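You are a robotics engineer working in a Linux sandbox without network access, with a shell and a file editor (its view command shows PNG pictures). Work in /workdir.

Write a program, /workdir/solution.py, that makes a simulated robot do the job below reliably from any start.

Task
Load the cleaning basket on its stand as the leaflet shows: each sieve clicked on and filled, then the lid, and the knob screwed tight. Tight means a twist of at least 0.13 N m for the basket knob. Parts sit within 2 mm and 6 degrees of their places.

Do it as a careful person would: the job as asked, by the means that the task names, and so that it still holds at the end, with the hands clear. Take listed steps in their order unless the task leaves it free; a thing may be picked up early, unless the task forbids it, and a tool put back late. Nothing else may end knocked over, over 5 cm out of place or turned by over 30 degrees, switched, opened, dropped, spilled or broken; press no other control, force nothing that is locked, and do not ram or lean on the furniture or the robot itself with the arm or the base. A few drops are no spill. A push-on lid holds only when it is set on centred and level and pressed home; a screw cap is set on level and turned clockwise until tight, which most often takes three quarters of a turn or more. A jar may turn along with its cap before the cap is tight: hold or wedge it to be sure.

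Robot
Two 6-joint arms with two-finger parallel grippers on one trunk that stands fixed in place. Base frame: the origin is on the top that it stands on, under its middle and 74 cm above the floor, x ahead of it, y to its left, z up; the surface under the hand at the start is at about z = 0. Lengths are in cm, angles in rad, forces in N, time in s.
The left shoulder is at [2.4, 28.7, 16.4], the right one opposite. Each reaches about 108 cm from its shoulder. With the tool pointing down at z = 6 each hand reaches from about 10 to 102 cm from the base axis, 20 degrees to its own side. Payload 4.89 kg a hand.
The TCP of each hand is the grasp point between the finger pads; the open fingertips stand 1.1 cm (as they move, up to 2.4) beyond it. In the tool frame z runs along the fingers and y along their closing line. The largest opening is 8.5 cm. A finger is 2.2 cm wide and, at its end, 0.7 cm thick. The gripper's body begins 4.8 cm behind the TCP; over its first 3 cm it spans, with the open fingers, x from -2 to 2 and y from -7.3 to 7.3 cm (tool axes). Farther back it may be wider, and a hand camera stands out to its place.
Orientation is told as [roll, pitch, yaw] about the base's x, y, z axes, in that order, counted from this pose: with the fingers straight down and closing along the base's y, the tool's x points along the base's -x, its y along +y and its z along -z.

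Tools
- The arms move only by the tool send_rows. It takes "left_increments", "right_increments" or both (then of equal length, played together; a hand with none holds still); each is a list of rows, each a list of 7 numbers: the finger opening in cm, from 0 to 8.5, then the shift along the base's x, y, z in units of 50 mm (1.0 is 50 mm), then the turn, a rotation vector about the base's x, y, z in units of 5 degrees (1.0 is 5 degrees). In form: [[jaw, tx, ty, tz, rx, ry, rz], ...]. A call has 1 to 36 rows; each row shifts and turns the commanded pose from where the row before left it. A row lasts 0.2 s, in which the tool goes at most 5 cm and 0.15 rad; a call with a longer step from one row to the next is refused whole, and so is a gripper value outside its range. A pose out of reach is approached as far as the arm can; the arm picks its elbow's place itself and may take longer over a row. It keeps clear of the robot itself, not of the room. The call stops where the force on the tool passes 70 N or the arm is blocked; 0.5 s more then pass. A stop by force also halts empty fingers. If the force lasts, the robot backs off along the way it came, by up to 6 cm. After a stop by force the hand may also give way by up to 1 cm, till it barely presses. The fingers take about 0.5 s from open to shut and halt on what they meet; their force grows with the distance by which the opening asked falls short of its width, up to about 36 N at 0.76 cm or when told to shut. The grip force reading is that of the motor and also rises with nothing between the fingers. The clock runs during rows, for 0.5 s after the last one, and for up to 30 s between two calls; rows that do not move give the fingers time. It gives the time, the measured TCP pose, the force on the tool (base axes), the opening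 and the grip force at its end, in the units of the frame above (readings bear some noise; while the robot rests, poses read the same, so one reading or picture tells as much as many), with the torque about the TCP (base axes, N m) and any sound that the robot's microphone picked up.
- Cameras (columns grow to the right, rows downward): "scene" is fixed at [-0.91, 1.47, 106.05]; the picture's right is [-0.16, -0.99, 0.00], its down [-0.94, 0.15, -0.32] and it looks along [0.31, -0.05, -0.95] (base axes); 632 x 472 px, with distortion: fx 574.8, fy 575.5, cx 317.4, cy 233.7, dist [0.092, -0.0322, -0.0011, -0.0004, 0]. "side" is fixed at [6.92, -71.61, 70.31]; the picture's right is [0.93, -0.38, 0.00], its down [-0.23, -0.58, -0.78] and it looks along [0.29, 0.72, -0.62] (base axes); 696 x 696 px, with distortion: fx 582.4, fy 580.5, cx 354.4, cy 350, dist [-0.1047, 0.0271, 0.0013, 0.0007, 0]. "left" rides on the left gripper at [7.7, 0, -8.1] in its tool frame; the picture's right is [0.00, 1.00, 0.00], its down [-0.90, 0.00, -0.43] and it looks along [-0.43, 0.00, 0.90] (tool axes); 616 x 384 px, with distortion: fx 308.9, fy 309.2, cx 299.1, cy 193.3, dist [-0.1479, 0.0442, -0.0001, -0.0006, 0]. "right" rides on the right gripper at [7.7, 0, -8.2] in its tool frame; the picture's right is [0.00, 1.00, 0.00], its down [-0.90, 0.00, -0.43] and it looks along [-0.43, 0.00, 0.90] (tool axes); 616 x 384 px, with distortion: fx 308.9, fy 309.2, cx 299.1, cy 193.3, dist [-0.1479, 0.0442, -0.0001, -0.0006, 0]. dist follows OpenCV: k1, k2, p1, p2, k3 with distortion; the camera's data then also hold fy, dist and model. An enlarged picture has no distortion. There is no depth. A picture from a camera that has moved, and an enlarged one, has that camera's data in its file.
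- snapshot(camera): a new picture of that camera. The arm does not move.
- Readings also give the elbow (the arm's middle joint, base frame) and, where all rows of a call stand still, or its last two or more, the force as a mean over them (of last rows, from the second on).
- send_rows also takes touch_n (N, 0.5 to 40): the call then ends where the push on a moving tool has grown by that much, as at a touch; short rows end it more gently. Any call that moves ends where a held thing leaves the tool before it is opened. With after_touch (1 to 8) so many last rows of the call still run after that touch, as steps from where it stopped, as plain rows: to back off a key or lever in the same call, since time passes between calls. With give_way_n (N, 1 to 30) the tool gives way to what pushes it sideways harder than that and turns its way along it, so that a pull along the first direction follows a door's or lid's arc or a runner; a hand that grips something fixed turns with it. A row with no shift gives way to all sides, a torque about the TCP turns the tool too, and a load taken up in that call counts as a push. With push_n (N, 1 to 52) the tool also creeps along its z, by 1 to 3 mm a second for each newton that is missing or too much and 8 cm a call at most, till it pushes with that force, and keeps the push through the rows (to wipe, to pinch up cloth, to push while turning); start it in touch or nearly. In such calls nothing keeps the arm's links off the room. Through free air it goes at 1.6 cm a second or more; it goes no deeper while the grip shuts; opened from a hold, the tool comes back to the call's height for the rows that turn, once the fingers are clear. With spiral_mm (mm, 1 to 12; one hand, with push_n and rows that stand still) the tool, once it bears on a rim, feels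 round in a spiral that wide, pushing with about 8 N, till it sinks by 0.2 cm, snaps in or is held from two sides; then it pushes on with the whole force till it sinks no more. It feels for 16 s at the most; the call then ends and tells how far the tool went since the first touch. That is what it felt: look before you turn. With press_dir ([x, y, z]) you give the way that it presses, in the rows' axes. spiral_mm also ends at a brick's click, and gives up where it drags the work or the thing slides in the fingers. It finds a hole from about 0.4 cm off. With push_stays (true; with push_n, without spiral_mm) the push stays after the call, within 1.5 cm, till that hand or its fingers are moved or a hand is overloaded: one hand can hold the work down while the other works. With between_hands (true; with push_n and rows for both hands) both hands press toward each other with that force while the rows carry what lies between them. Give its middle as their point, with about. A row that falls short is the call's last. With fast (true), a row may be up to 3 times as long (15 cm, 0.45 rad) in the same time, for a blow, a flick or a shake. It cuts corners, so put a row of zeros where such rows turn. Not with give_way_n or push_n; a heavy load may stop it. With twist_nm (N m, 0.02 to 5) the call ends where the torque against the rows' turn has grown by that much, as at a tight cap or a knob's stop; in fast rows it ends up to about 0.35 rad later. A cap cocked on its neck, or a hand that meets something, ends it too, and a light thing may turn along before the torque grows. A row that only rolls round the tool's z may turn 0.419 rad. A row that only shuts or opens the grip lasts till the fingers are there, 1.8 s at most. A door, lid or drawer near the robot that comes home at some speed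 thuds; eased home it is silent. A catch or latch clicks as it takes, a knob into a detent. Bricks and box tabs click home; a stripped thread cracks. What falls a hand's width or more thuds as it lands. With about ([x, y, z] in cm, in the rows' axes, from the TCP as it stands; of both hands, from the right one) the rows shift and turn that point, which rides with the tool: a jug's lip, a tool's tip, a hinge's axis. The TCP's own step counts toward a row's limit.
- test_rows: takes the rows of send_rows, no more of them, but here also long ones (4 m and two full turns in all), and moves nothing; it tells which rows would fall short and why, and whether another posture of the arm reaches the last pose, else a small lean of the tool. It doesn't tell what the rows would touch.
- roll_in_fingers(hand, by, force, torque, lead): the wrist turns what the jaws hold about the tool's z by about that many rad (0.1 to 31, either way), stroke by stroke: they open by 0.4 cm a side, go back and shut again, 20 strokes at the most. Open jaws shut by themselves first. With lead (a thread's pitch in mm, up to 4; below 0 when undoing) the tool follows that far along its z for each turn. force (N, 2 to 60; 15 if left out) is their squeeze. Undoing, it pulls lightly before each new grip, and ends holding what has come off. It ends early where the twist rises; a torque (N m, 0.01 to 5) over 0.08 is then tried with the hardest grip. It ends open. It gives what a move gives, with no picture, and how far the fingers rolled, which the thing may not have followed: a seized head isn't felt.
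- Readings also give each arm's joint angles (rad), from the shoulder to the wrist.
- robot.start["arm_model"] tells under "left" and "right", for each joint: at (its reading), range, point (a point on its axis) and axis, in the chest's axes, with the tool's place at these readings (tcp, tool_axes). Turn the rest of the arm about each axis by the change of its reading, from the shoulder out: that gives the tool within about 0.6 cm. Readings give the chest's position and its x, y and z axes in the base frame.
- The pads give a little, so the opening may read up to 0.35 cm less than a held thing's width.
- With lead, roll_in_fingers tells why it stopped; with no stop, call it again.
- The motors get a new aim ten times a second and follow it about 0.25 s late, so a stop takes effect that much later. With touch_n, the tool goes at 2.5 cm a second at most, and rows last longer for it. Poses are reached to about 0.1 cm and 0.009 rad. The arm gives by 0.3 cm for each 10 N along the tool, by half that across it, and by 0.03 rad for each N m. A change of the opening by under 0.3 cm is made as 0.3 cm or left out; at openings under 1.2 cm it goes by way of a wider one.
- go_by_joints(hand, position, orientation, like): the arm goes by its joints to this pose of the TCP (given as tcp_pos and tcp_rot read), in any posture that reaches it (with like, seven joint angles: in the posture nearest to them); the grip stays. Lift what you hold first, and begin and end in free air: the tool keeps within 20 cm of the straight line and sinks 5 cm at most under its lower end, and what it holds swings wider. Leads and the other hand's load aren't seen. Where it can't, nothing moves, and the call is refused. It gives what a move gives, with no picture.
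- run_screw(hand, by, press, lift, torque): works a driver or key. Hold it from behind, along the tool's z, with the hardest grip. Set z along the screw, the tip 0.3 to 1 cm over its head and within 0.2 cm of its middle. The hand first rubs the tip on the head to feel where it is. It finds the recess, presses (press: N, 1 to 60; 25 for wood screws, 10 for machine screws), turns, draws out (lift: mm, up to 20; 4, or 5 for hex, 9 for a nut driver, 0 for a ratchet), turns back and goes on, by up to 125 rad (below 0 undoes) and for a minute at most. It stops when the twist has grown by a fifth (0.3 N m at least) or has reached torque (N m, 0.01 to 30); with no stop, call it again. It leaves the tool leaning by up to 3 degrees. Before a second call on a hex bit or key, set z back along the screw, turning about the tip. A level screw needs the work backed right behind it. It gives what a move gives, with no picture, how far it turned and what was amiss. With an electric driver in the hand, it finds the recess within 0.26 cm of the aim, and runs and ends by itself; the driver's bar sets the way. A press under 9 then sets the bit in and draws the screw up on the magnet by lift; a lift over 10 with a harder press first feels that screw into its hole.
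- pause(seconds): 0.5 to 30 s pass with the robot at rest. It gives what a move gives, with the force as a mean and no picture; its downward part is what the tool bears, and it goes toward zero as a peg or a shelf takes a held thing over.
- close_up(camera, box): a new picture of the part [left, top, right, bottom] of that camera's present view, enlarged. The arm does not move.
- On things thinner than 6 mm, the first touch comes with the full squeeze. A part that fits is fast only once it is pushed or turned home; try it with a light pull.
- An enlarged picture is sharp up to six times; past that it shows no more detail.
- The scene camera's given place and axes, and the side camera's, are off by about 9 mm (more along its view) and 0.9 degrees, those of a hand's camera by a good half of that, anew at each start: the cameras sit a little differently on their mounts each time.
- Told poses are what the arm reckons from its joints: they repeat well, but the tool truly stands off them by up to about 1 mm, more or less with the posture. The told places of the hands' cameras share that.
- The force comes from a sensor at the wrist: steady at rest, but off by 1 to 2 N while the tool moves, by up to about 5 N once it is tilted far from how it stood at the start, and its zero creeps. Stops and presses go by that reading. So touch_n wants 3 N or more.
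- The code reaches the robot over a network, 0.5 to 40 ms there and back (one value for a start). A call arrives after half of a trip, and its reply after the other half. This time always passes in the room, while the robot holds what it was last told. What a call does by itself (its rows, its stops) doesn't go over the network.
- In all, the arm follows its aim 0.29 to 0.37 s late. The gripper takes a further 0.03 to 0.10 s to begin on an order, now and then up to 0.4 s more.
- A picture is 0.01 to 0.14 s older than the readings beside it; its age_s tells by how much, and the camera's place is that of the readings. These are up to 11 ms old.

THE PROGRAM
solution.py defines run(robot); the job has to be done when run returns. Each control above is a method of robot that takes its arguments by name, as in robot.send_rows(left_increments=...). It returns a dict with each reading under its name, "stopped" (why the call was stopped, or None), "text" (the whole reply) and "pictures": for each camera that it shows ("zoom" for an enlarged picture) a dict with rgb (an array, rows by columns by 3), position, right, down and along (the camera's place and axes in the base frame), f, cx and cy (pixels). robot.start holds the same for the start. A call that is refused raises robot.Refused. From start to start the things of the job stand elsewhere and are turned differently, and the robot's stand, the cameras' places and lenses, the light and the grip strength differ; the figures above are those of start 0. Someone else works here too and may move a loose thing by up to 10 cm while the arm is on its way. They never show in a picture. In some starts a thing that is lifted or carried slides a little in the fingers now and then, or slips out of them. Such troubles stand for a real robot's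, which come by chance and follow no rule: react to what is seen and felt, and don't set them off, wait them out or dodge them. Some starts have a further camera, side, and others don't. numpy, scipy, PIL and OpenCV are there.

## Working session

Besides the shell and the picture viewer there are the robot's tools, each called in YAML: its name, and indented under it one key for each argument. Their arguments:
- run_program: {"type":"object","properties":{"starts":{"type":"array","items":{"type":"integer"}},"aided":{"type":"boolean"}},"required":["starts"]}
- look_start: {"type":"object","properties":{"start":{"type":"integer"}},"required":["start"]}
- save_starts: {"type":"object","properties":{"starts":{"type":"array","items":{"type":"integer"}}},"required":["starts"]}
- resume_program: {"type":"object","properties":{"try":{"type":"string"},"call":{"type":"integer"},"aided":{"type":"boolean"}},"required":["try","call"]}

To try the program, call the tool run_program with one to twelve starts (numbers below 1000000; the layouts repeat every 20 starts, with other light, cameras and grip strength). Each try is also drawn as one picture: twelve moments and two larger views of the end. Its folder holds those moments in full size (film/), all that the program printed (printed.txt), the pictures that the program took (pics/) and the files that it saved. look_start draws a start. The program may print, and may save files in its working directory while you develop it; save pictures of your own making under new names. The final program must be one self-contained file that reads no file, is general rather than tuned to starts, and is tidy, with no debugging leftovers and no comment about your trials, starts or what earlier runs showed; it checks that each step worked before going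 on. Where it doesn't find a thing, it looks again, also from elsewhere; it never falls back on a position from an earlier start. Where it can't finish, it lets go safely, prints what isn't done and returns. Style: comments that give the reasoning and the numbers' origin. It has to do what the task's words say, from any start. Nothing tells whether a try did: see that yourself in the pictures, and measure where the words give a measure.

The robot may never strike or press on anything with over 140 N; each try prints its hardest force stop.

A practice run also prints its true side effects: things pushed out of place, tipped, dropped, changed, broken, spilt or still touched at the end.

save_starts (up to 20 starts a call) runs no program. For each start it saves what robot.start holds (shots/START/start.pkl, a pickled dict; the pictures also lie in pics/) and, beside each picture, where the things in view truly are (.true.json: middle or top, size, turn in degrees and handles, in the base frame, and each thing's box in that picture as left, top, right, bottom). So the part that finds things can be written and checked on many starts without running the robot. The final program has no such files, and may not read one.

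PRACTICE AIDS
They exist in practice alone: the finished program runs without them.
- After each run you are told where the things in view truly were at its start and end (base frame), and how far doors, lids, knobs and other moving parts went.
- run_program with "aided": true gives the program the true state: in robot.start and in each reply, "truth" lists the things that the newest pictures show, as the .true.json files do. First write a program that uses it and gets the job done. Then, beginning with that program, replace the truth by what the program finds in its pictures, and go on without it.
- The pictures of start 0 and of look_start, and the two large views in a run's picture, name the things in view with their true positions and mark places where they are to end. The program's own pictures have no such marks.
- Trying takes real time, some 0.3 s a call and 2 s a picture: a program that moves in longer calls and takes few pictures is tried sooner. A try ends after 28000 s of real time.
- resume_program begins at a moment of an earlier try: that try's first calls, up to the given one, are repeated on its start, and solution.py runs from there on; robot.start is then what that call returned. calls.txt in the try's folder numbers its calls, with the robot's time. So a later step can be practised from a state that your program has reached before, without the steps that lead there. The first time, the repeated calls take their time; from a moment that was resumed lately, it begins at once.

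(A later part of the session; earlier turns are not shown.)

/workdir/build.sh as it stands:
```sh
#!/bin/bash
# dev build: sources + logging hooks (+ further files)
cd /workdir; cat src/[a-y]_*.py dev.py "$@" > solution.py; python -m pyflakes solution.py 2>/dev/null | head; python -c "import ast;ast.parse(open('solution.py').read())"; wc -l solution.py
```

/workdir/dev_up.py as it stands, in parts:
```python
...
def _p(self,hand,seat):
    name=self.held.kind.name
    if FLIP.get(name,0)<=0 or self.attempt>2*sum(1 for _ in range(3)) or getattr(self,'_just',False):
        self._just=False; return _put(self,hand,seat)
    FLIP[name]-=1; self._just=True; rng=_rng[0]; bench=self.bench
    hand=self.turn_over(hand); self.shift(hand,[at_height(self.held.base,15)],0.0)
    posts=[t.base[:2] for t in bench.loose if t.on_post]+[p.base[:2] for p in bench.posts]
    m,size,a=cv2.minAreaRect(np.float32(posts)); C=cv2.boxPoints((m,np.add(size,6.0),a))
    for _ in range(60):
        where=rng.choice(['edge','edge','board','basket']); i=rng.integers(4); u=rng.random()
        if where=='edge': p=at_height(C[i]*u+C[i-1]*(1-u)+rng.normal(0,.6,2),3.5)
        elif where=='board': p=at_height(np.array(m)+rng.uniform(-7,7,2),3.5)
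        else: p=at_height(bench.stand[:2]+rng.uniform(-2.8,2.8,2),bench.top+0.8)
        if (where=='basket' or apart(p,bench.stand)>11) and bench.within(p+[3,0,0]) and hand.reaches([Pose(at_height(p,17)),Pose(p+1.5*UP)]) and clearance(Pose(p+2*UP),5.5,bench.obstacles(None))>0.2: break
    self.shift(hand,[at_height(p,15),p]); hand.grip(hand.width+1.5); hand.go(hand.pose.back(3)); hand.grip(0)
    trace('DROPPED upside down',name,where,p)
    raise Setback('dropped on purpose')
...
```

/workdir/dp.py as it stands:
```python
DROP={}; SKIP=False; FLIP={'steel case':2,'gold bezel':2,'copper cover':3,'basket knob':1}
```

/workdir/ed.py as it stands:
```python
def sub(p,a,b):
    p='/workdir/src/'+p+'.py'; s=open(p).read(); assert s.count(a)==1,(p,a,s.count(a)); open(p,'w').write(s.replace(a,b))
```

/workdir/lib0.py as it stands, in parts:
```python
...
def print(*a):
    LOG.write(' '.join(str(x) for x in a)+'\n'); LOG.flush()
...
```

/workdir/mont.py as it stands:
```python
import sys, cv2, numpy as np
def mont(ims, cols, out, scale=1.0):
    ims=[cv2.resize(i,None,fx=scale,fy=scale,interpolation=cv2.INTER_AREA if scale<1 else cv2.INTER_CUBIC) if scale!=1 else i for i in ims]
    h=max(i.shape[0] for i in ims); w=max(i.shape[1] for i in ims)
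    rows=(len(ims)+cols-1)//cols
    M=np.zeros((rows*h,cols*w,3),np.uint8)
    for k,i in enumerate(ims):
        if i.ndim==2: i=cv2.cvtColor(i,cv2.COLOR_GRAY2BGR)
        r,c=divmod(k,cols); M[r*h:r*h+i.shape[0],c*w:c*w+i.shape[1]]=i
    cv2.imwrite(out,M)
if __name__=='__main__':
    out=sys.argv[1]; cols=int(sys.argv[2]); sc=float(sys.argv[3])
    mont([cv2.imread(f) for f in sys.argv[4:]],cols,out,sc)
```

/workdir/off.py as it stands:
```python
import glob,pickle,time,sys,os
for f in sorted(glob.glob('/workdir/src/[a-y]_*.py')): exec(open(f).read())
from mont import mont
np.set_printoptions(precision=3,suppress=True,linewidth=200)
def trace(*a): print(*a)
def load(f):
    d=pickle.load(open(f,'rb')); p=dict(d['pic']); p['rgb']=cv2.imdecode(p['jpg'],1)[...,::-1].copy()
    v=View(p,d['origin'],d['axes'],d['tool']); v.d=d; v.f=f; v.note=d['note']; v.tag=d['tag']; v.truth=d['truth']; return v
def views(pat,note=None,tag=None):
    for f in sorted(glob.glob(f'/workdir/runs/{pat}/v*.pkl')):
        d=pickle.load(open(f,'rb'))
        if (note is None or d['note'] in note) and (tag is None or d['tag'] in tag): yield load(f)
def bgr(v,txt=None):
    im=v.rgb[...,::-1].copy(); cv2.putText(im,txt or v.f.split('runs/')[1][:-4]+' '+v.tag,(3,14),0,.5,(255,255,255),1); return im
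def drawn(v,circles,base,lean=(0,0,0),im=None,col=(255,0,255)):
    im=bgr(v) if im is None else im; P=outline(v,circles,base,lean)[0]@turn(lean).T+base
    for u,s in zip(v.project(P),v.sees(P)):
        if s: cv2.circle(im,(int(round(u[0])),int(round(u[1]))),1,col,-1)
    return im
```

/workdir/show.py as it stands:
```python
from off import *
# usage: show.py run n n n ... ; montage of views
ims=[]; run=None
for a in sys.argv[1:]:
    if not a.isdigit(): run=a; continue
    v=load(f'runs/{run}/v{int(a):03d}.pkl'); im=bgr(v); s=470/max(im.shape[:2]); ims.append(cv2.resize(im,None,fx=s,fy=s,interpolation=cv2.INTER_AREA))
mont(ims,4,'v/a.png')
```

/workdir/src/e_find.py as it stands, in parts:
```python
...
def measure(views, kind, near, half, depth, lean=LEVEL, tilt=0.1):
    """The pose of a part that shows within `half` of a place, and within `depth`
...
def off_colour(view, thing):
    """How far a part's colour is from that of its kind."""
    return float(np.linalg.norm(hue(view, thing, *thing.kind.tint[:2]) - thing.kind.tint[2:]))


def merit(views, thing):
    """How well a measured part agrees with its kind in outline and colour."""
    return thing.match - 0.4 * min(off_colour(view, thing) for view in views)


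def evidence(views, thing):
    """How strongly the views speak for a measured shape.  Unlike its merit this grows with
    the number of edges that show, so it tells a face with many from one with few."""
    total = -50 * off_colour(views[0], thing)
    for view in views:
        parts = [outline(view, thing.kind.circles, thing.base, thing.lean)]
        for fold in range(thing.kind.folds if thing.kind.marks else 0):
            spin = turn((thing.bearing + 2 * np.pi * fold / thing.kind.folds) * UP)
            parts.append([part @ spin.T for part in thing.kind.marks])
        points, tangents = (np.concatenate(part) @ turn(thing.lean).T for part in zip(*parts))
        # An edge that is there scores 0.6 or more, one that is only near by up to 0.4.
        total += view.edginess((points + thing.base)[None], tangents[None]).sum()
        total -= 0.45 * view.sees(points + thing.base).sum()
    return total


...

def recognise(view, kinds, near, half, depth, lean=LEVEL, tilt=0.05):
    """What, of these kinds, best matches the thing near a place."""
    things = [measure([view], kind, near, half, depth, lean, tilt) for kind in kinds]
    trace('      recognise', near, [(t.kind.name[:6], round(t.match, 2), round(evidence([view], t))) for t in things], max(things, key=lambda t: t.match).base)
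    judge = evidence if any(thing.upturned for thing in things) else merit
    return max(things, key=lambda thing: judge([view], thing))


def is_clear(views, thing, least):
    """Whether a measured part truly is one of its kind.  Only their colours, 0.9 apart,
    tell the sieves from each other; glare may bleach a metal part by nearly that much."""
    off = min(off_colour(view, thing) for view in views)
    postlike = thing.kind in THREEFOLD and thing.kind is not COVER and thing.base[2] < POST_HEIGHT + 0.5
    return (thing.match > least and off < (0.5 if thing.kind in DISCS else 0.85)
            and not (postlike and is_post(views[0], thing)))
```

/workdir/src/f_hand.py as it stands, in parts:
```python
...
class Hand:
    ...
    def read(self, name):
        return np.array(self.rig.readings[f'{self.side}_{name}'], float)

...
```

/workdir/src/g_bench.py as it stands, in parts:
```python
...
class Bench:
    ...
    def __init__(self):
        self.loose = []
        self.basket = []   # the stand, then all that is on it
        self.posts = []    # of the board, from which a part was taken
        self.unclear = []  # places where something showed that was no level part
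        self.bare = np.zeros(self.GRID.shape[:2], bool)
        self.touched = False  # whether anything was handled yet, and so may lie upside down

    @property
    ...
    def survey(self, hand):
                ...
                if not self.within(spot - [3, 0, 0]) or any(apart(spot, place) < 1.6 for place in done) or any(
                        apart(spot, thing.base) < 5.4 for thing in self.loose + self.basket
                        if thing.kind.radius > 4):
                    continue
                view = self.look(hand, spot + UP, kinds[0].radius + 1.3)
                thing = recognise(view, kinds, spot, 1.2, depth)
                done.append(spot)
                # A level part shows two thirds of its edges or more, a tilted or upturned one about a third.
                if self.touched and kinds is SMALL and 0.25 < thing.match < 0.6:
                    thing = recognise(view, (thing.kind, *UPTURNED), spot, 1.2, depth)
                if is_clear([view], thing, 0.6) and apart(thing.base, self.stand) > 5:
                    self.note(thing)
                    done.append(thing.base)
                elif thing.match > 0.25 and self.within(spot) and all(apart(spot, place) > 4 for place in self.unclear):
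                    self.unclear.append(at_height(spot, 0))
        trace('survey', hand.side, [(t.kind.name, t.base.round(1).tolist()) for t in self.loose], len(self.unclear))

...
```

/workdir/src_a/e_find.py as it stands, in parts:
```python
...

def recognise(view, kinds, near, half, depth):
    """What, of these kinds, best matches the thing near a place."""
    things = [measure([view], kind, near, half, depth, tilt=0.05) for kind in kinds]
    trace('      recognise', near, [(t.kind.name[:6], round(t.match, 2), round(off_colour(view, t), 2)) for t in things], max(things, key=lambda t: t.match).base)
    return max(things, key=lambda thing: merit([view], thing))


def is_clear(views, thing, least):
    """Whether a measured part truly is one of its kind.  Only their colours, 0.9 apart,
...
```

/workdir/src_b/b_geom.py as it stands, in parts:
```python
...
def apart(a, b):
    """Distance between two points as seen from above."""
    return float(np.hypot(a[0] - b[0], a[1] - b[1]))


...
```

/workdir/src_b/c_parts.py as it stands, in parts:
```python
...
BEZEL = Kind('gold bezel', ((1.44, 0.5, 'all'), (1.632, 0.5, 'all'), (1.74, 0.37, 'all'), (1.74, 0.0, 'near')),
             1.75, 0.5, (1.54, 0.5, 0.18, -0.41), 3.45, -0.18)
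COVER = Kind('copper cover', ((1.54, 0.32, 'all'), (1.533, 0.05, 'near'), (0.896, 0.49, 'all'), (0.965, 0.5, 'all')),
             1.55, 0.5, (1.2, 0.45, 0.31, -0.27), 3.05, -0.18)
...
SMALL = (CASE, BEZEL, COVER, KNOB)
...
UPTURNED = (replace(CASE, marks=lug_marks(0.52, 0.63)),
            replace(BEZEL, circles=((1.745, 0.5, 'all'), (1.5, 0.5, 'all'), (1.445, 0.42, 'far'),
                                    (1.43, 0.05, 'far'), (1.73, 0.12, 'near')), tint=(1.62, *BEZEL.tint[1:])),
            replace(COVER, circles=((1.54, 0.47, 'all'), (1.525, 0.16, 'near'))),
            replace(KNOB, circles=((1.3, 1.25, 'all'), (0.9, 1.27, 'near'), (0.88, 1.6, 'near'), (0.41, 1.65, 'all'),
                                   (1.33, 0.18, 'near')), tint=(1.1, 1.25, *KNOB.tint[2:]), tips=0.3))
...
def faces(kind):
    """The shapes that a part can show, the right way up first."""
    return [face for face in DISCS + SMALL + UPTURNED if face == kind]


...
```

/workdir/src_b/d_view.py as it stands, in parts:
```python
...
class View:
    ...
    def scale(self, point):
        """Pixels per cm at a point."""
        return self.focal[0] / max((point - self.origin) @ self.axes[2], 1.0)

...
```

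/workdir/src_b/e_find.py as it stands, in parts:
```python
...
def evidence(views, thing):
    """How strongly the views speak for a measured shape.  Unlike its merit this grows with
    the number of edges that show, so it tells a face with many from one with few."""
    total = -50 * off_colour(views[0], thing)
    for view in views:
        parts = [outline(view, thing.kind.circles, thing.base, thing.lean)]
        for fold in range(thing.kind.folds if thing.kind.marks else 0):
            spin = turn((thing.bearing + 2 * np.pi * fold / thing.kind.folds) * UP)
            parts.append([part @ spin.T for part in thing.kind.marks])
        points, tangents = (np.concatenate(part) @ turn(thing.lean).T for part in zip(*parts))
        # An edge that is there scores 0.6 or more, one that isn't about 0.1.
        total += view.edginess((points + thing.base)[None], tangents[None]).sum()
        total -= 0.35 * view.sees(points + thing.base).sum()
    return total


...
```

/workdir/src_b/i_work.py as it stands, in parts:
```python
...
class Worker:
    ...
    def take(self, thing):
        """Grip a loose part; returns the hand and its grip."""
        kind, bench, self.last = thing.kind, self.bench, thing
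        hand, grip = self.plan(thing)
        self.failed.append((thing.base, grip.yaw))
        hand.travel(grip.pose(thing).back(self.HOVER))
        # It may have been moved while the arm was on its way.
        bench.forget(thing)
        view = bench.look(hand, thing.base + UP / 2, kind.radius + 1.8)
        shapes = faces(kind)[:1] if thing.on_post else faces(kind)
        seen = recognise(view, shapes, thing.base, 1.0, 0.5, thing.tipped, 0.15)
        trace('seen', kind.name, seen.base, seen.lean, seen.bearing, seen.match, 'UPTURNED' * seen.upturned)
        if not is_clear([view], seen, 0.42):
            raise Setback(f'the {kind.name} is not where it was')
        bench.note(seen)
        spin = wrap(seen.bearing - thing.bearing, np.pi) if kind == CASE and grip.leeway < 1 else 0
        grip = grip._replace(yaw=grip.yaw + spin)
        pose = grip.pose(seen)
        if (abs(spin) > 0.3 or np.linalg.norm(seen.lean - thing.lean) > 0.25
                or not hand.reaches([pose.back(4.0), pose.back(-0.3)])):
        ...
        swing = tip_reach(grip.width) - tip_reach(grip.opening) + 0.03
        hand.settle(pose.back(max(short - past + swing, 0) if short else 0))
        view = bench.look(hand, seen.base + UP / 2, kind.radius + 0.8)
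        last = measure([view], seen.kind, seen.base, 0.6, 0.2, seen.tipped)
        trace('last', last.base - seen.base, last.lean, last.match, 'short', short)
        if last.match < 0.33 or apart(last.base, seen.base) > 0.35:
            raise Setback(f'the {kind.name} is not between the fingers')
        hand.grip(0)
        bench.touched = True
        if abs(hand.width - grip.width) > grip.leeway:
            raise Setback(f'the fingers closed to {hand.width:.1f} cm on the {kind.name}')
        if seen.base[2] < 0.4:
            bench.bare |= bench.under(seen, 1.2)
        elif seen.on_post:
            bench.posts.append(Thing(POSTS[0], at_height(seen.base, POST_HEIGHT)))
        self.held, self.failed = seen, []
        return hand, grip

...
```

```bash
cd /workdir && cat > h8.py <<'EOF'
from off import *
from multiprocessing import Pool
import re
trace=lambda *a:None
import off; off.trace=trace
def one(a):
    f,spot=a; v=load(f)
    t0=recognise(v,SMALL,spot,1.2,1.1); t=t0
    if 0.25<t0.match<0.6: t=recognise(v,(t0.kind,*UPTURNED),spot,1.2,1.1)
    return f,spot,t0.kind.name,t0.match,t0.base[2],'->',t.kind.name,t.upturned,t.match,t.base[2],bool(is_clear([v],t,0.6))
if __name__=='__main__':
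    jobs=[]
    for lf in sorted(glob.glob('/workdir/runs/03[12]*/log.txt')):
        L=open(lf).read().split('\n'); seen=[]
        for a,b in zip(L,L[1:]):
            if 'survey' in a and 'view' in a and 'recognise' in b and float(a.split()[0])>200:
                m=[float(x) for x in re.findall(r"', ([-0-9.]+),",b)]
                f=lf[:-7]+f'v{int(a.split()[2]):03d}.pkl'
                if len(m)>4 and 0.4<max(m) and 'steel' in b and os.path.exists(f): 
                    s=np.array(b.split('[')[1].split(']')[0].split(),float)
                    if sum(apart(s,q)<1 for q in seen)<1: jobs.append((f,s)); seen.append(s)
    print(len(jobs)); jobs=jobs[::max(1,len(jobs)//60)]
    R=Pool(2).map(one,jobs); pickle.dump(R,open('h8.pkl','wb'))
    for r in R:
        if r[3]<0.6: print(r[0].split('runs/')[1][:-4],r[1][:2].round(0),*[f'{x:.2f}' if isinstance(x,float) else str(x)[:6] for x in r[2:]])
EOF
time python h8.py
```

```text
33
032_start70/v171 [ 28. -21.] copper 0.41 -0.15 -> copper True 0.58 -0.18 False
032_start71/v069 [ 16. -23.] copper 0.50 -0.88 -> copper True 0.95 -0.91 True
032_start71/v072 [ 20. -26.] copper 0.53 0.36 -> copper True 0.70 0.31 True
032_start71/v096 [19. -9.] gold b 0.45 1.64 -> gold b True 0.55 -0.14 False
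032_start71/v101 [ 26. -11.] steel  0.34 0.85 -> copper True 0.48 -0.23 False
032_start71/v181 [ 25. -10.] gold b 0.35 0.25 -> gold b True 0.40 0.87 False
032_start71/v189 [ 13. -19.] gold b 0.46 1.70 -> copper True 0.86 -0.68 False
032_start71/v304 [ 11. -19.] gold b 0.48 1.86 -> copper True 0.82 -0.63 False
032_start71/v337 [ 30. -14.] gold b 0.31 0.94 -> copper True 0.40 1.99 False
032_start71/v433 [ 11. -20.] gold b 0.37 0.86 -> copper True 0.70 -0.40 False
032_start72/v091 [19. -5.] copper 0.57 0.92 -> copper False 0.57 0.92 False
032_start72/v092 [ 10. -11.] steel  0.48 0.39 -> copper True 0.70 0.50 False
032_start72/v228 [23. -8.] copper 0.43 0.32 -> copper True 0.58 0.30 False
real	0m23.910s
user	0m45.187s
sys	0m0.350s
```

```bash
cd /workdir && python show.py 032_start71 69 72 96 189 && cp v/a.png v/a1.png && grep -n "DROPPED" runs/032_start71/log.txt | cut -c1-140
```

```text
261: 309.4 DROPPED upside down steel case edge [ 26.233 -11.778   3.5  ]
443: 588.6 DROPPED upside down steel case basket [32.751  0.039  6.086]
715: 966.2 DROPPED upside down gold bezel edge [25.387 -9.797  3.5  ]
1102:1577.1 DROPPED upside down gold bezel edge [ 30.298 -14.038   3.5  ]
2163:3299.4 DROPPED upside down copper cover basket [29.495  2.226 12.01 ]
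```

View /workdir/v/a1.png

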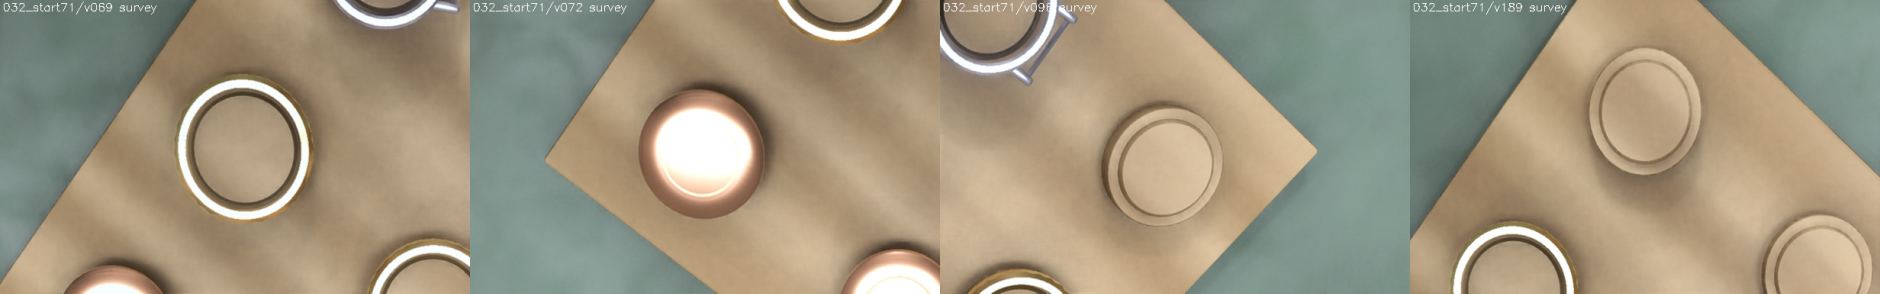

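```bash
cd /workdir && grep -A1 -E "view (69|72) " runs/032_start71/log.txt | cut -c1-330; cat > h9.py <<'EOF'
from off import *
for n,spot in((69,None),(72,None)):
    L=open('runs/032_start71/log.txt').read().split('\n'); i=[k for k,l in enumerate(L) if f'view {n} ' in l][0]
    spot=np.array(L[i+1].split('[')[1].split(']')[0].split(),float)
    v=load(f'runs/032_start71/v{n:03d}.pkl'); print(v.origin,spot,v.scale(spot))
    for k in SMALL+UPTURNED:
        t=measure([v],k,spot,1.2,1.1,tilt=0.05); print(n,k.name,t.upturned,t.base,round(t.match,2),round(off_colour(v,t),2),round(merit([v],t),2),round(evidence([v],t)))
    for k in (BEZEL,COVER):
        t=measure([v],k,spot,1.2,2.0,tilt=0.05); print('  deep',n,k.name,t.upturned,t.base,round(t.match,2),round(off_colour(v,t),2),round(merit([v],t),2),round(evidence([v],t)))
EOF
python h9.py; grep -E "survey (left|right)" runs/032_start71/log.txt | head -4 | cut -c1-900
```

```text
 213.9    view 69 survey
 213.9       recognise [ 16.06 -22.61   0.9 ] [('steel ', 0.44, -47), ('steel ', 0.44, -48), ('gold b', 0.54, 8), ('gold b', 0.55, 9), ('copper', 0.5, 11), ('copper', 0.95, 29), ('basket', 0.37, -21), ('basket', 0.33, -24)] [ 16.196 -22.632  -0.903]
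--
 213.9    view 72 survey
 213.9       recognise [ 20.26 -25.76   0.9 ] [('steel ', 0.61, -19), ('steel ', 0.61, -19), ('gold b', 0.52, 19), ('gold b', 0.59, 28), ('copper', 0.54, 22), ('copper', 0.71, 20), ('basket', 0.5, -10), ('basket', 0.43, -16)] [ 20.327 -25.872   0.305]
[ 12.566 -20.146  44.711] [ 16.06 -22.61   0.9 ] 50.92849704106738
69 steel case False [ 16.197 -22.494   0.367] 0.44 0.37 0.3 -80
69 gold bezel False [ 16.182 -22.619  -0.057] 0.54 0.44 0.36 -8
69 copper cover False [ 16.205 -22.637  -0.878] 0.5 0.2 0.42 -3
69 basket knob False [ 15.841 -22.497   1.981] 0.37 0.46 0.19 -32
69 steel case True [ 16.197 -22.494   0.367] 0.44 0.37 0.3 -78
69 gold bezel True [ 16.16  -22.604   0.114] 0.55 0.45 0.37 -8
69 copper cover True [ 16.196 -22.632  -0.909] 0.95 0.2 0.87 23
69 basket knob True [ 15.919 -22.522   0.883] 0.33 0.47 0.14 -37
  deep 69 gold bezel False [ 16.18  -22.616  -0.021] 0.54 0.45 0.36 -8
  deep 69 copper cover False [ 16.216 -22.645  -1.062] 0.5 0.2 0.42 -3
[ 12.566 -20.146  44.711] [ 20.26 -25.76   0.9 ] 51.93014661185377
72 steel case False [ 20.389 -26.005  -0.125] 0.61 0.41 0.44 -50
72 gold bezel False [ 20.53  -26.066  -0.348] 0.52 0.18 0.44 1
72 copper cover False [ 20.346 -25.882   0.356] 0.53 0.07 0.5 8
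72 basket knob False [ 19.927 -25.923   1.481] 0.49 0.51 0.29 -20
72 steel case True [ 20.389 -26.005  -0.125] 0.61 0.41 0.44 -47
72 gold bezel True [ 20.584 -26.127  -0.293] 0.59 0.19 0.51 12
72 copper cover True [ 20.327 -25.868   0.313] 0.7 0.07 0.67 13
72 basket knob True [ 19.888 -25.886   1.987] 0.43 0.51 0.23 -28
  deep 72 gold bezel False [ 20.634 -26.233  -1.209] 0.57 0.18 0.5 10
  deep 72 copper cover False [ 20.319 -25.854   0.55 ] 0.53 0.07 0.5 7
  34.3 survey left [('blue sieve', [42.5, 14.7, 0.1]), ('red sieve', [17.0, 13.6, 0.1]), ('yellow sieve', [43.0, 29.4, 0.1]), ('steel case', [19.5, -9.8, 1.2]), ('basket knob', [20.5, 2.9, -0.2])] 0
  79.9 survey right [('blue sieve', [42.5, 14.7, 0.1]), ('yellow sieve', [43.0, 29.4, 0.1]), ('steel case', [19.5, -9.8, 1.2]), ('basket knob', [20.5, 2.9, -0.2]), ('gauze lid', [42.8, -7.9, 0.2]), ('gold bezel', [19.9, -17.7, 1.7]), ('steel case', [15.6, -14.2, 1.5]), ('copper cover', [28.2, -16.4, 1.7]), ('copper cover', [24.3, -21.2, 1.6]), ('steel case', [11.6, -19.0, 1.4]), ('gold bezel', [23.8, -12.9, 1.7])] 4
 142.8 survey left [('blue sieve', [42.5, 14.7, 0.1]), ('yellow sieve', [43.0, 29.4, 0.1]), ('steel case', [19.5, -9.8, 1.2]), ('gauze lid', [42.8, -7.9, 0.2]), ('steel case', [11.6, -19.0, 1.4]), ('basket knob', [28.6, 14.0, 0.0]), ('red sieve', [17.0, 13.6, 0.1])] 4
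 197.3 survey left [('blue sieve', [42.5, 14.7, 0.1]), ('yellow sieve', [43.0, 29.4, 0.1]), ('steel case', [19.5, -9.8, 1.2]), ('gauze lid', [42.8, -7.9, 0.2]), ('steel case', [11.6, -19.0, 1.4]), ('basket knob', [28.6, 14.0, 0.0])] 4
```

```bash
cd /workdir && cat > /tmp/e2.py <<'EOF'
import sys; sys.path.insert(0,'/workdir')
from ed import sub
s=open('/workdir/src/e_find.py').read()
i=s.index('def recognise('); j=s.index('def is_clear(')
s=s[:i]+'''def recognise(view, kinds, near, half, depth):
    """What, of these kinds, best matches the level thing near a place."""
    things = [measure([view], kind, near, half, depth, tilt=0.05) for kind in kinds]
    trace('      recognise', near, [(t.kind.name[:6], round(t.match, 2), round(merit([view], t), 2)) for t in things], max(things, key=lambda t: t.match).base)
    return max(things, key=lambda thing: merit([view], thing))


'''+s[j:]
open('/workdir/src/e_find.py','w').write(s)
sub('e_find','''        # An edge that is there scores 0.6 or more, one that is only near by up to 0.4.
''','''        # An edge that is there scores 0.6 or more, one that isn't about 0.1.
''')
sub('e_find','total -= 0.45 * view','total -= 0.35 * view')
sub('g_bench','''                if self.touched and kinds is SMALL and 0.25 < thing.match < 0.6:
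                    thing = recognise(view, (thing.kind, *UPTURNED), spot, 1.2, depth)
''','')
sub('g_bench','''        self.touched = False  # whether anything was handled yet, and so may lie upside down
''','')
sub('i_work','''        bench.touched = True
''','')
sub('i_work','''        shapes = faces(kind)[:1] if thing.on_post else faces(kind)
        seen = recognise(view, shapes, thing.base, 1.0, 0.5, thing.tipped, 0.15)
''','''        shapes = [measure([view], face, thing.base, 1.0, 0.5, thing.tipped, 0.15)
                  for face in faces(kind)[:1 if thing.on_post else 2]]
        seen = max(shapes, key=lambda shape: evidence([view], shape))
''')
EOF
python /tmp/e2.py && diff <(cat src_a/*.py) <(cat src/*.py) | grep -v trace | head -330
```

```text
12a13
> from contextlib import suppress
117,119c118,121
< def line_marks(height, *lines):
<     """Points and tangents of level lines (x0, y0, x1, y1)."""
<     ends = np.insert(np.reshape(lines, (-1, 2, 2)), 2, height, axis=2)
---
> def lug_marks(bar, top):
>     """Points and tangents on a case's spring bar and on the tops of its two lugs, at these heights."""
>     ends = np.array([((x, -0.65, bar), (x, 0.65, bar)) for x in (1.735, 1.87)]
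>                     + [((1.45, y, top), (1.85, y, top)) for y in (-0.97, -0.78, 0.78, 0.97)])
127c129
<     """The shape of a part.  Heights count from its underside."""
---
>     """The shape of a part, with heights counted from the face that it lies on."""
138a141,144
>     def __eq__(self, other):
>         """A part is of the same kind whichever way up it lies."""
>         return self.name == other.name
> 
158,160c164
<             2.15, 0.85, (1.45, 0.82, 0.0, 0.05), 3.92, 0.12,
<             line_marks(0.48, (1.69, -0.65, 1.69, 0.65), (1.83, -0.65, 1.83, 0.65),
<                        (1.4, 1.02, 1.9, 1.0), (1.4, -1.02, 1.9, -1.0)), 2)
---
>             2.15, 0.85, (1.45, 0.82, 0.0, 0.05), 3.92, 0.12, lug_marks(0.33, 0.54), 2)
173a178,184
> # A small part that falls may land upside down.  These are their undersides.
> UPTURNED = (replace(CASE, marks=lug_marks(0.52, 0.63)),
>             replace(BEZEL, circles=((1.745, 0.5, 'all'), (1.5, 0.5, 'all'), (1.445, 0.42, 'far'),
>                                     (1.43, 0.05, 'far'), (1.73, 0.12, 'near')), tint=(1.62, *BEZEL.tint[1:])),
>             replace(COVER, circles=((1.54, 0.47, 'all'), (1.525, 0.16, 'near'))),
>             replace(KNOB, circles=((1.3, 1.25, 'all'), (0.9, 1.27, 'near'), (0.88, 1.6, 'near'), (0.41, 1.65, 'all'),
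>                                    (1.33, 0.18, 'near')), tint=(1.1, 1.25, *KNOB.tint[2:]), tips=0.3))
176a188,192
> def faces(kind):
>     """The shapes that a part can show, the right way up first."""
>     return [face for face in DISCS + SMALL + UPTURNED if face == kind]
> 
> 
190a207,214
>     def upturned(self):
>         return self.kind is not faces(self.kind)[0]
> 
>     @property
>     def on_post(self):
>         return self.kind in THREEFOLD and abs(self.base[2] - POST_HEIGHT) < 0.3 and self.tilt < 0.1
> 
>     @property
427c451
<         over = 1.5 if other.kind is kind else max(0.8 * rim, rim - 0.15)
---
>         over = 1.5 if other.kind == kind else max(0.8 * rim, rim - 0.15)
512a537,552
> def evidence(views, thing):
>     """How strongly the views speak for a measured shape.  Unlike its merit this grows with
>     the number of edges that show, so it tells a face with many from one with few."""
>     total = -50 * off_colour(views[0], thing)
>     for view in views:
>         parts = [outline(view, thing.kind.circles, thing.base, thing.lean)]
>         for fold in range(thing.kind.folds if thing.kind.marks else 0):
>             spin = turn((thing.bearing + 2 * np.pi * fold / thing.kind.folds) * UP)
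>             parts.append([part @ spin.T for part in thing.kind.marks])
>         points, tangents = (np.concatenate(part) @ turn(thing.lean).T for part in zip(*parts))
>         # An edge that is there scores 0.6 or more, one that isn't about 0.1.
>         total += view.edginess((points + thing.base)[None], tangents[None]).sum()
>         total -= 0.35 * view.sees(points + thing.base).sum()
>     return total
> 
> 
515c555,556
<     throughout, and better matched by a post's edges."""
---
>     throughout, and better matched by a post's edges.  Two of those are all that the
>     plain underside of a cover needs, so its match counts for less."""
520c561,562
<     return max(measure([view], post, shoulder, 1.1, 0.3).match for post in POSTS) > ring.match
---
>     best = max(measure([view], post, shoulder, 1.1, 0.3).match for post in POSTS)
>     return best > ring.match - 0.15 * (ring.kind == COVER)
524c566
<     """What, of these kinds, best matches the thing near a place."""
---
>     """What, of these kinds, best matches the level thing near a place."""
526c568
---
534c576
<     on_board = thing.kind in (CASE, BEZEL) and thing.base[2] < POST_HEIGHT + 0.5
---
>     postlike = thing.kind in THREEFOLD and thing.kind is not COVER and thing.base[2] < POST_HEIGHT + 0.5
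536c578
<             and not (on_board and is_post(views[0], thing)))
---
>             and not (postlike and is_post(views[0], thing)))
580a623,628
>         self.rest = Pose(np.array([36.0, 34.0 * self.sign, 28.0]))
>         # To pass a part on, the hands lie level and face each other, their closing lines crossed.
>         # Straight across the robot both wrists would be singular, so they meet on a slant.
>         self.meeting = Pose(np.array([32.0, -14.0, 24.0]), -np.pi / 3 + np.pi / 2 * (side == 'left'),
>                             lean_of(-self.sign * heading(-np.pi / 3)))
>         self.posture = self.read('joint angles').tolist()  # an easy one, with the elbow up
637c685
<     def reaches(self, poses):
---
>     def follows(self, poses):
641a690,695
>     def reaches(self, poses):
>         """Whether it can do so a hand's and a camera's width from where the other hand rests,
>         and without its wrist, 22 cm behind the fingers, leaning over the leaflet."""
>         return all(apart(pose.place, self.rest.place * [1, -1, 1]) > 19 and pose.back(22).place[0] < self.stand[0] + 30
>                    for pose in poses) and self.follows(poses)
> 
676a731,737
>         if not self.follows(self.route(self.rest)):
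>             # From some poses the robot's own body bars the straight way.  A move by the
>             # joints gets round that, but may sink by 5 cm, so it begins high up.
>             self.send(self.rows([self.pose.above(self.rest.place[2])]) + [self.row()])
>             with suppress(self.rig.robot.Refused):
>                 self.rig.call('go_by_joints', hand=self.side, position=self.rest.place.tolist(),
>                               orientation=[0, 0, 0], like=self.posture)
789c850
<         return sum(thing.kind is kind for thing in self.loose + self.basket) < (3 if kind in THREEFOLD else 1)
---
>         return sum(thing.kind == kind for thing in self.loose + self.basket) < (3 if kind in THREEFOLD else 1)
798c859
<                       or abs(known.base[2] - thing.base[2]) > 0.4 and known.kind is not thing.kind] + [thing]
---
>                       or abs(known.base[2] - thing.base[2]) > 0.4 and known.kind != thing.kind] + [thing]
820c881
<             spots = sorted((found for kind in kinds if kind is not YELLOW
---
>             spots = sorted((found for kind in kinds if kind != YELLOW
824c885
<                 in_view = wide.sees(square(thing.base, 1, thing.kind.radius)).all()
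---
>                 in_view = wide.sees(square(thing.base, 1, thing.kind.radius)).all() and apart(thing.base, middle) < 28
836c897
<                 # A level part shows two thirds of its edges or more, a tilted one about a third.
---
>                 # A level part shows two thirds of its edges or more, a tilted or upturned one about a third.
843a905,920
>     def pick_out(self, views, kind, place):
>         """Note a part of this kind if it shows in two views of a place, however it lies."""
>         others = [thing for thing in self.loose + self.basket if thing.kind in (DISCS if kind in DISCS else SMALL)]
>         found = []
>         for face in faces(kind):
>             thing = stray(views, face, place, others if face is kind else others + self.posts)
>             # So wide a search always turns up something: on the board it matches by up to 0.5,
>             # in the basket by less, as a plain underside by more.  Rings are alike, so their
>             # colour has to agree too.
>             least = 0.55 if thing.upturned else 0.4 if self.holds(thing.base) else 0.5
>             if is_clear(views, thing, least) and (kind not in THREEFOLD or merit(views, thing) > least - 0.04):
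>                 found.append(thing)
>         if found:
>             self.note(max(found, key=lambda thing: evidence(views, thing)))
> 
868c945
<                 found += [(x, y, kind.radius, z + (1.0 if kind is STAND else 0.3)), (x, y, 1.3, z + kind.height)]
---
>                 found += [(x, y, kind.radius, z + (1.0 if kind == STAND else 0.3)), (x, y, 1.3, z + kind.height)]
870a948,953
>         posts = [thing.base[:2] for thing in self.loose if thing.on_post] + [post.base[:2] for post in self.posts]
>         if len(posts) > 4 and (but is None or but.base[2] < 0.8):
>             # The edge of the board, which is 0.8 cm thick and reaches 3 cm beyond its posts.
>             middle, size, angle = cv2.minAreaRect(np.float32(posts))
>             corners = cv2.boxPoints((middle, np.add(size, 5.0), angle))
>             found += [(x, y, 0.5, 0.8) for x, y in np.linspace(corners, np.roll(corners, 1, 0), 40).reshape(-1, 2)]
909c992
<         return pose.at(place).above(0.04 - lowest)  # tips that shut on the table would jam
---
>         return pose.at(place).above(-0.05 - lowest)  # no lower than the table, as the arm reckons it
927c1010
<     if kind is CASE:
---
>     if kind == CASE:
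991a1075
>         self.failed = []                     # places and yaws of the grips tried since one worked
997c1081
<         hand.travel(Pose(np.array([36.0, 34.0 * hand.sign, 28.0])))
---
>         hand.travel(hand.rest)
1064,1073c1148
<                 views = self.two_views(hand, poses, place, kind.radius + 5.5)
<                 group = DISCS if kind in DISCS else SMALL
<                 others = [thing for thing in self.bench.loose + self.bench.basket if thing.kind in group]
<                 thing = stray(views, kind, place, others)
<                 # So wide a search always turns up something: on the board it matches by up to
<                 # 0.5, in the basket by less.  Rings are alike, so their colour has to agree too.
<                 least = 0.4 if self.bench.holds(thing.base) else 0.5
<                 if is_clear(views, thing, least) and (kind not in THREEFOLD or merit(views, thing) > least - 0.04):
<                     self.bench.note(thing)
---
>                 self.bench.pick_out(self.two_views(hand, poses, place, kind.radius + 5.5), kind, place)
1079c1154
<         lost = self.last.base if self.last and self.last.kind is kind else None
---
>         lost = self.last.base if self.last and self.last.kind == kind else None
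1105c1180
<         things = [thing for thing in self.bench.loose if thing.kind is kind]
---
>         things = [thing for thing in self.bench.loose if thing.kind == kind]
1117,1119d1191
<         # With no yaw the camera is on the robot's side, away from the leaflet;
<         # after a failure other yaws give other sights and footholds.
<         wish, weight = ((0, 0.3), (0, 0.3), (1.2, 1.0), (-1.2, 1.0))[self.attempt % 4]
1120a1193
>         failed = np.array([yaw for place, yaw in self.failed if apart(place, thing.base) < 1])
1126,1127c1199,1202
<                 costs.append((weight * abs(grip.yaw - wish) + 2 * max(0, 1 - gap) - 20 * min(gap, 0)
<                               + grip.bother(thing), grip))
---
>                 # With no yaw the camera is on the robot's side, away from the leaflet;
>                 # after a failure other yaws give other sights and footholds.
>                 aim = 0.3 * abs(grip.yaw) + 2 * np.exp(-(wrap(grip.yaw - failed, np.pi) / 0.4) ** 2).sum()
>                 costs.append((aim + 2 * max(0, 1 - gap) - 20 * min(gap, 0) + grip.bother(thing), grip))
1143a1219
>         self.failed.append((thing.base, grip.yaw))
1148,1149c1224,1227
<         seen = measure([view], kind, thing.base, 1.0, 0.5, thing.tipped, 0.15)
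---
>         shapes = [measure([view], face, thing.base, 1.0, 0.5, thing.tipped, 0.15)
>                   for face in faces(kind)[:1 if thing.on_post else 2]]
>         seen = max(shapes, key=lambda shape: evidence([view], shape))
1153c1231
<         spin = wrap(seen.bearing - thing.bearing, np.pi) if kind is CASE and grip.leeway < 1 else 0
---
>         spin = wrap(seen.bearing - thing.bearing, np.pi) if kind == CASE and grip.leeway < 1 else 0
1157c1235
<                 or not hand.reaches([pose.back(4.0), pose.back(-0.2)])):
---
>                 or not hand.reaches([pose.back(4.0), pose.back(-0.3)])):
1159a1238,1239
>         # Off its post, a flat part is only held if the tips skim the ground, so they feel for that.
>         past = 0.35 if kind in THREEFOLD and not seen.on_post else 0.0
1161c1241
<         short = short + 0.5 if short else hand.feel(pose, 0.12, 5)
---
>         short = short + 0.5 + past if short else hand.feel(pose.back(-past), 0.12, 5)
1163c1243
<         if short > 0.35:
---
>         if short - past > 0.35:
1165,1166c1245,1247
<         # The tips swing down as they shut, so they rise off whatever they have touched.
<         hand.settle(pose.back(short + tip_reach(grip.width) - tip_reach(grip.opening) if short else 0))
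---
>         # The tips swing down as they shut, and would jam on whatever they have touched.
>         swing = tip_reach(grip.width) - tip_reach(grip.opening) + 0.03
>         hand.settle(pose.back(max(short - past + swing, 0) if short else 0))
1168c1249
<         last = measure([view], kind, seen.base, 0.6, 0.2, seen.tipped)
---
>         last = measure([view], seen.kind, seen.base, 0.6, 0.2, seen.tipped)
1177c1258
<         elif kind in THREEFOLD and abs(seen.base[2] - POST_HEIGHT) < 0.3 and seen.tilt < 0.1:
---
>         elif seen.on_post:
1179c1260
<         self.held = seen
---
>         self.held, self.failed = seen, []
1183c1264
<         """Get a part into a grip that serves, moving it into the open first if need be."""
---
>         """Get a part the right way up into a grip that serves, by way of the open table if need be."""
1185c1266
<         for _ in range(2):
---
>         for _ in range(4):
1187,1188c1268,1272
<             if grip.serves(kind):
<                 return hand
---
>             # Which face of a small part is up shows for certain only where it lies level in the open.
>             if grip.serves(kind) and (kind in DISCS or self.held.base[2] < 2 and self.held.tilt < 0.1):
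>                 if not self.held.upturned:
>                     return hand
>                 hand = self.turn_over(hand)
1241c1325
<         if kind is CASE and abs(hand.width - kind.width) < 0.2:
---
>         if kind == CASE and abs(hand.width - kind.width) < 0.2:
1277,1279c1361,1364
<             if clearance(there, hand.width + 1, obstacles) < 0.3 or not hand.reaches(
<                     [there.at(there.place + way[-1] - spot), there.back(-0.7), there.back(self.HOVER),
<                      upright.back(self.HOVER), upright]):
---
>             room = min(clearance(pose, hand.width + 1, obstacles) for pose in (there, upright))
>             if room < 0.3 or not hand.reaches(
>                     [there.at(there.place + way[-1] - spot), there.back(-0.7), there.clear(hand.CRUISE),
>                      upright.clear(hand.CRUISE), upright]):
1289a1375,1403
>     def turn_over(self, hand):
>         """Pass the held part to the other hand, which takes it from its other face; returns that hand."""
>         self.shift(hand, self.lift_off(hand))
>         self.in_fingers(hand)
>         kind, other = self.held.kind, self.left if hand is self.right else self.right
>         middle = (self.held.base + kind.height / 2 * UP - hand.pos) @ hand.axes  # in the tool frame
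>         # Its depth in the fingers is known to 0.2 cm and the two arms agree about as well,
>         # so the other hand's tips go past it by both.
>         depth, meeting = tip_reach(kind.width) - kind.height / 2 - 0.4, hand.meeting
>         try:
>             hand.go(hand.pose.clear(meeting.place[2]), Pose(meeting.place, meeting.yaw),
>                     meeting.at(meeting.place - meeting.axes @ middle), step=3.0)
>             other.jaw = kind.width + 2
>             other.go(other.meeting.back(depth + 3))
>             if other.feel(other.meeting.back(depth), 0.4, 5):
>                 raise Setback('the hands touched each other')
>             other.grip(0)
>             if abs(other.width - kind.width) > 0.9:  # across its lugs a case is 0.7 cm narrower
>                 raise Setback(f'the {other.side} hand missed the {kind.name}')
>             hand, other, kind, middle = other, hand, faces(kind)[not self.held.upturned], depth * UP
>         finally:
>             self.busy = [hand]
>             other.grip(kind.width + 2)
>             other.go(other.pose.back(self.HOVER), other.rest)
>             hand.go(hand.pose._replace(lean=LEVEL), step=3.0)
>             self.held = Thing(kind, hand.pos + hand.axes @ middle - kind.height / 2 * UP)
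>         return hand
> 
1360c1474
<         self.bench.basket = [thing for thing in self.bench.basket if thing.kind is not kind]
---
>         self.bench.basket = [thing for thing in self.bench.basket if thing.kind != kind]
```

```bash
cd /workdir && sed -i "s/rng.choice(\['edge','edge','board','basket'\])/rng.choice(['edge','edge','board'])/" dev_up.py && echo "DROP={}; SKIP=False; FLIP={'gold bezel':1,'copper cover':2}" > dp.py && ./build.sh dp.py dev_drop.py dev_up.py
```

```text
1690 solution.py
```

run_program:
  starts: [73,74]

```text
start 73: the program ran to its end; ended at 111 s after 96 calls; force stops 0; side effects: none; picture: runs/034_start73/film.png
truly, at the start (base frame, cm): empty steel case middle [25.8, -19.9, 2.0], turned -110.0 degrees; empty steel case middle [25.7, -26.1, 2.0], turned -85.0 degrees; empty steel case middle [25.7, -32.3, 2.0], turned -60.0 degrees; gold bezel middle [31.4, -19.9, 1.8], turned -110.0 degrees; gold bezel middle [31.3, -26.1, 1.8], turned -85.0 degrees; gold bezel middle [31.3, -32.3, 1.8], turned -60.0 degrees; copper case cover middle [37.0, -19.9, 1.8], turned -110.0 degrees; copper case cover middle [36.9, -26.1, 1.8], turned -85.0 degrees; copper case cover middle [36.9, -32.3, 1.8], turned -60.0 degrees; gauze lid middle [16.4, 6.6, 0.6], turned -148.0 degrees; red rimmed sieve middle [34.8, 27.9, 1.6], turned 93.0 degrees; yellow rimmed sieve middle [11.7, 25.7, 1.6], turned -109.0 degrees; blue rimmed sieve middle [37.0, 11.0, 2.2], turned -90.0 degrees; basket knob middle [7.0, -20.8, 0.9], turned 119.0 degrees; basket leaflet middle [55.8, -8.0, 13.3], turned -94.0 degrees; winding key middle [33.9, -46.2, 2.3], turned -90.0 degrees
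truly, at the end (base frame, cm): empty steel case middle [25.6, -19.9, 2.0], turned -110.0 degrees; empty steel case middle [25.6, -26.1, 2.0], turned -85.0 degrees; empty steel case middle [25.6, -32.3, 2.0], turned -60.0 degrees; gold bezel middle [31.2, -19.9, 1.8], turned -110.0 degrees; gold bezel middle [31.2, -26.1, 1.8], turned -85.0 degrees; gold bezel middle [31.2, -32.3, 1.8], turned -60.0 degrees; copper case cover middle [37.1, -19.8, 1.9], turned -110.0 degrees; copper case cover middle [36.8, -26.1, 1.8], turned -85.0 degrees; copper case cover middle [36.8, -32.2, 1.8], turned -60.0 degrees; gauze lid middle [15.3, 6.3, 0.6], turned -150.0 degrees; red rimmed sieve middle [34.8, 27.9, 1.6], turned 93.0 degrees; yellow rimmed sieve middle [11.7, 25.7, 1.6], turned -109.0 degrees; blue rimmed sieve middle [25.7, 10.0, 2.2], turned -89.0 degrees; basket knob middle [7.0, -20.8, 0.9], turned 119.0 degrees; winding key middle [33.9, -46.2, 2.3], turned -90.0 degrees; case parts board middle [31.2, -26.1, 0.9], turned -90.0 degrees
finding the stand: the left camera did not make out the stand
finding the stand: the left camera did not make out the stand
finding the stand: the left camera did not make out the stand
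finding the stand: the left camera did not make out the stand
finding the stand: the left camera did not make out the stand
finding the stand: the left camera did not make out the stand
finding the stand: the left camera did not make out the stand
finding the stand: the left hand did not arrive (out of reach)
finding the stand: the left camera did not make out the stand
finding the stand: the left camera did not make out the stand
finding the stand: the left camera did not make out the stand
finding the stand: the left camera did not make out the stand
Not done: finding the stand, and the steps after it.

start 74: the program ran to its end; ended at 2497 s after 1406 calls; force stops 0; side effects: none; picture: runs/034_start74/film.png
truly, at the start (base frame, cm): empty steel case middle [21.8, -15.0, 2.0], turned -130.0 degrees; empty steel case middle [19.7, -20.8, 2.0], turned -105.0 degrees; empty steel case middle [17.5, -26.7, 2.0], turned -80.0 degrees; gold bezel middle [27.1, -17.0, 1.8], turned -130.0 degrees; gold bezel middle [24.9, -22.8, 1.8], turned -105.0 degrees; gold bezel middle [22.7, -28.6, 1.8], turned -80.0 degrees; copper case cover middle [32.3, -18.9, 1.8], turned -130.0 degrees; copper case cover middle [30.1, -24.8, 1.8], turned -105.0 degrees; copper case cover middle [28.0, -30.6, 1.8], turned -80.0 degrees; gauze lid middle [42.2, 4.5, 0.6], turned 165.0 degrees; red rimmed sieve middle [18.8, 9.8, 1.6], turned 173.0 degrees; yellow rimmed sieve middle [23.0, 24.0, 1.6], turned -177.0 degrees; blue rimmed sieve middle [40.2, 20.8, 2.2], turned -86.0 degrees; basket knob middle [39.4, -22.1, 0.9], turned 99.0 degrees; basket leaflet middle [63.2, -2.5, 13.3], turned -91.0 degrees; winding key middle [38.9, -41.2, 2.3], turned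 -90.0 degrees
truly, at the end (base frame, cm): empty steel case middle [33.6, 0.1, 2.9], turned -88.0 degrees; empty steel case middle [28.9, 2.7, 2.9], turned -149.0 degrees; empty steel case middle [29.0, -2.8, 2.9], turned -29.0 degrees; gold bezel middle [33.5, 0.1, 5.0], turned -99.0 degrees; gold bezel middle [28.8, 2.7, 5.0], turned -163.0 degrees; gold bezel middle [29.0, -2.8, 5.0], turned -17.0 degrees; copper case cover middle [29.0, -2.8, 7.4], turned 27.0 degrees; copper case cover middle [33.6, 0.1, 7.4], turned -102.0 degrees; copper case cover middle [28.9, 2.7, 7.4], turned -137.0 degrees; gauze lid middle [30.5, 0.1, 9.7], turned 176.0 degrees; red rimmed sieve middle [30.5, 0.0, 3.8], turned 151.0 degrees; yellow rimmed sieve middle [30.5, 0.0, 6.1], turned 151.0 degrees; blue rimmed sieve middle [30.5, 0.0, 9.0], turned -89.0 degrees; basket knob middle [30.5, 0.0, 11.0], turned 82.0 degrees; pallet anchor middle [32.5, -40.8, 2.7], turned -90.0 degrees; winding key middle [38.9, -41.2, 2.3], turned -90.0 degrees
putting in the gold bezels: dropped on purpose
putting in the copper covers: dropped on purpose
putting in the copper covers: the fingers met something above the copper cover
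putting in the copper covers: dropped on purpose
putting in the copper covers: the fingers met something above the copper cover
The basket is loaded and its knob is tight.
```

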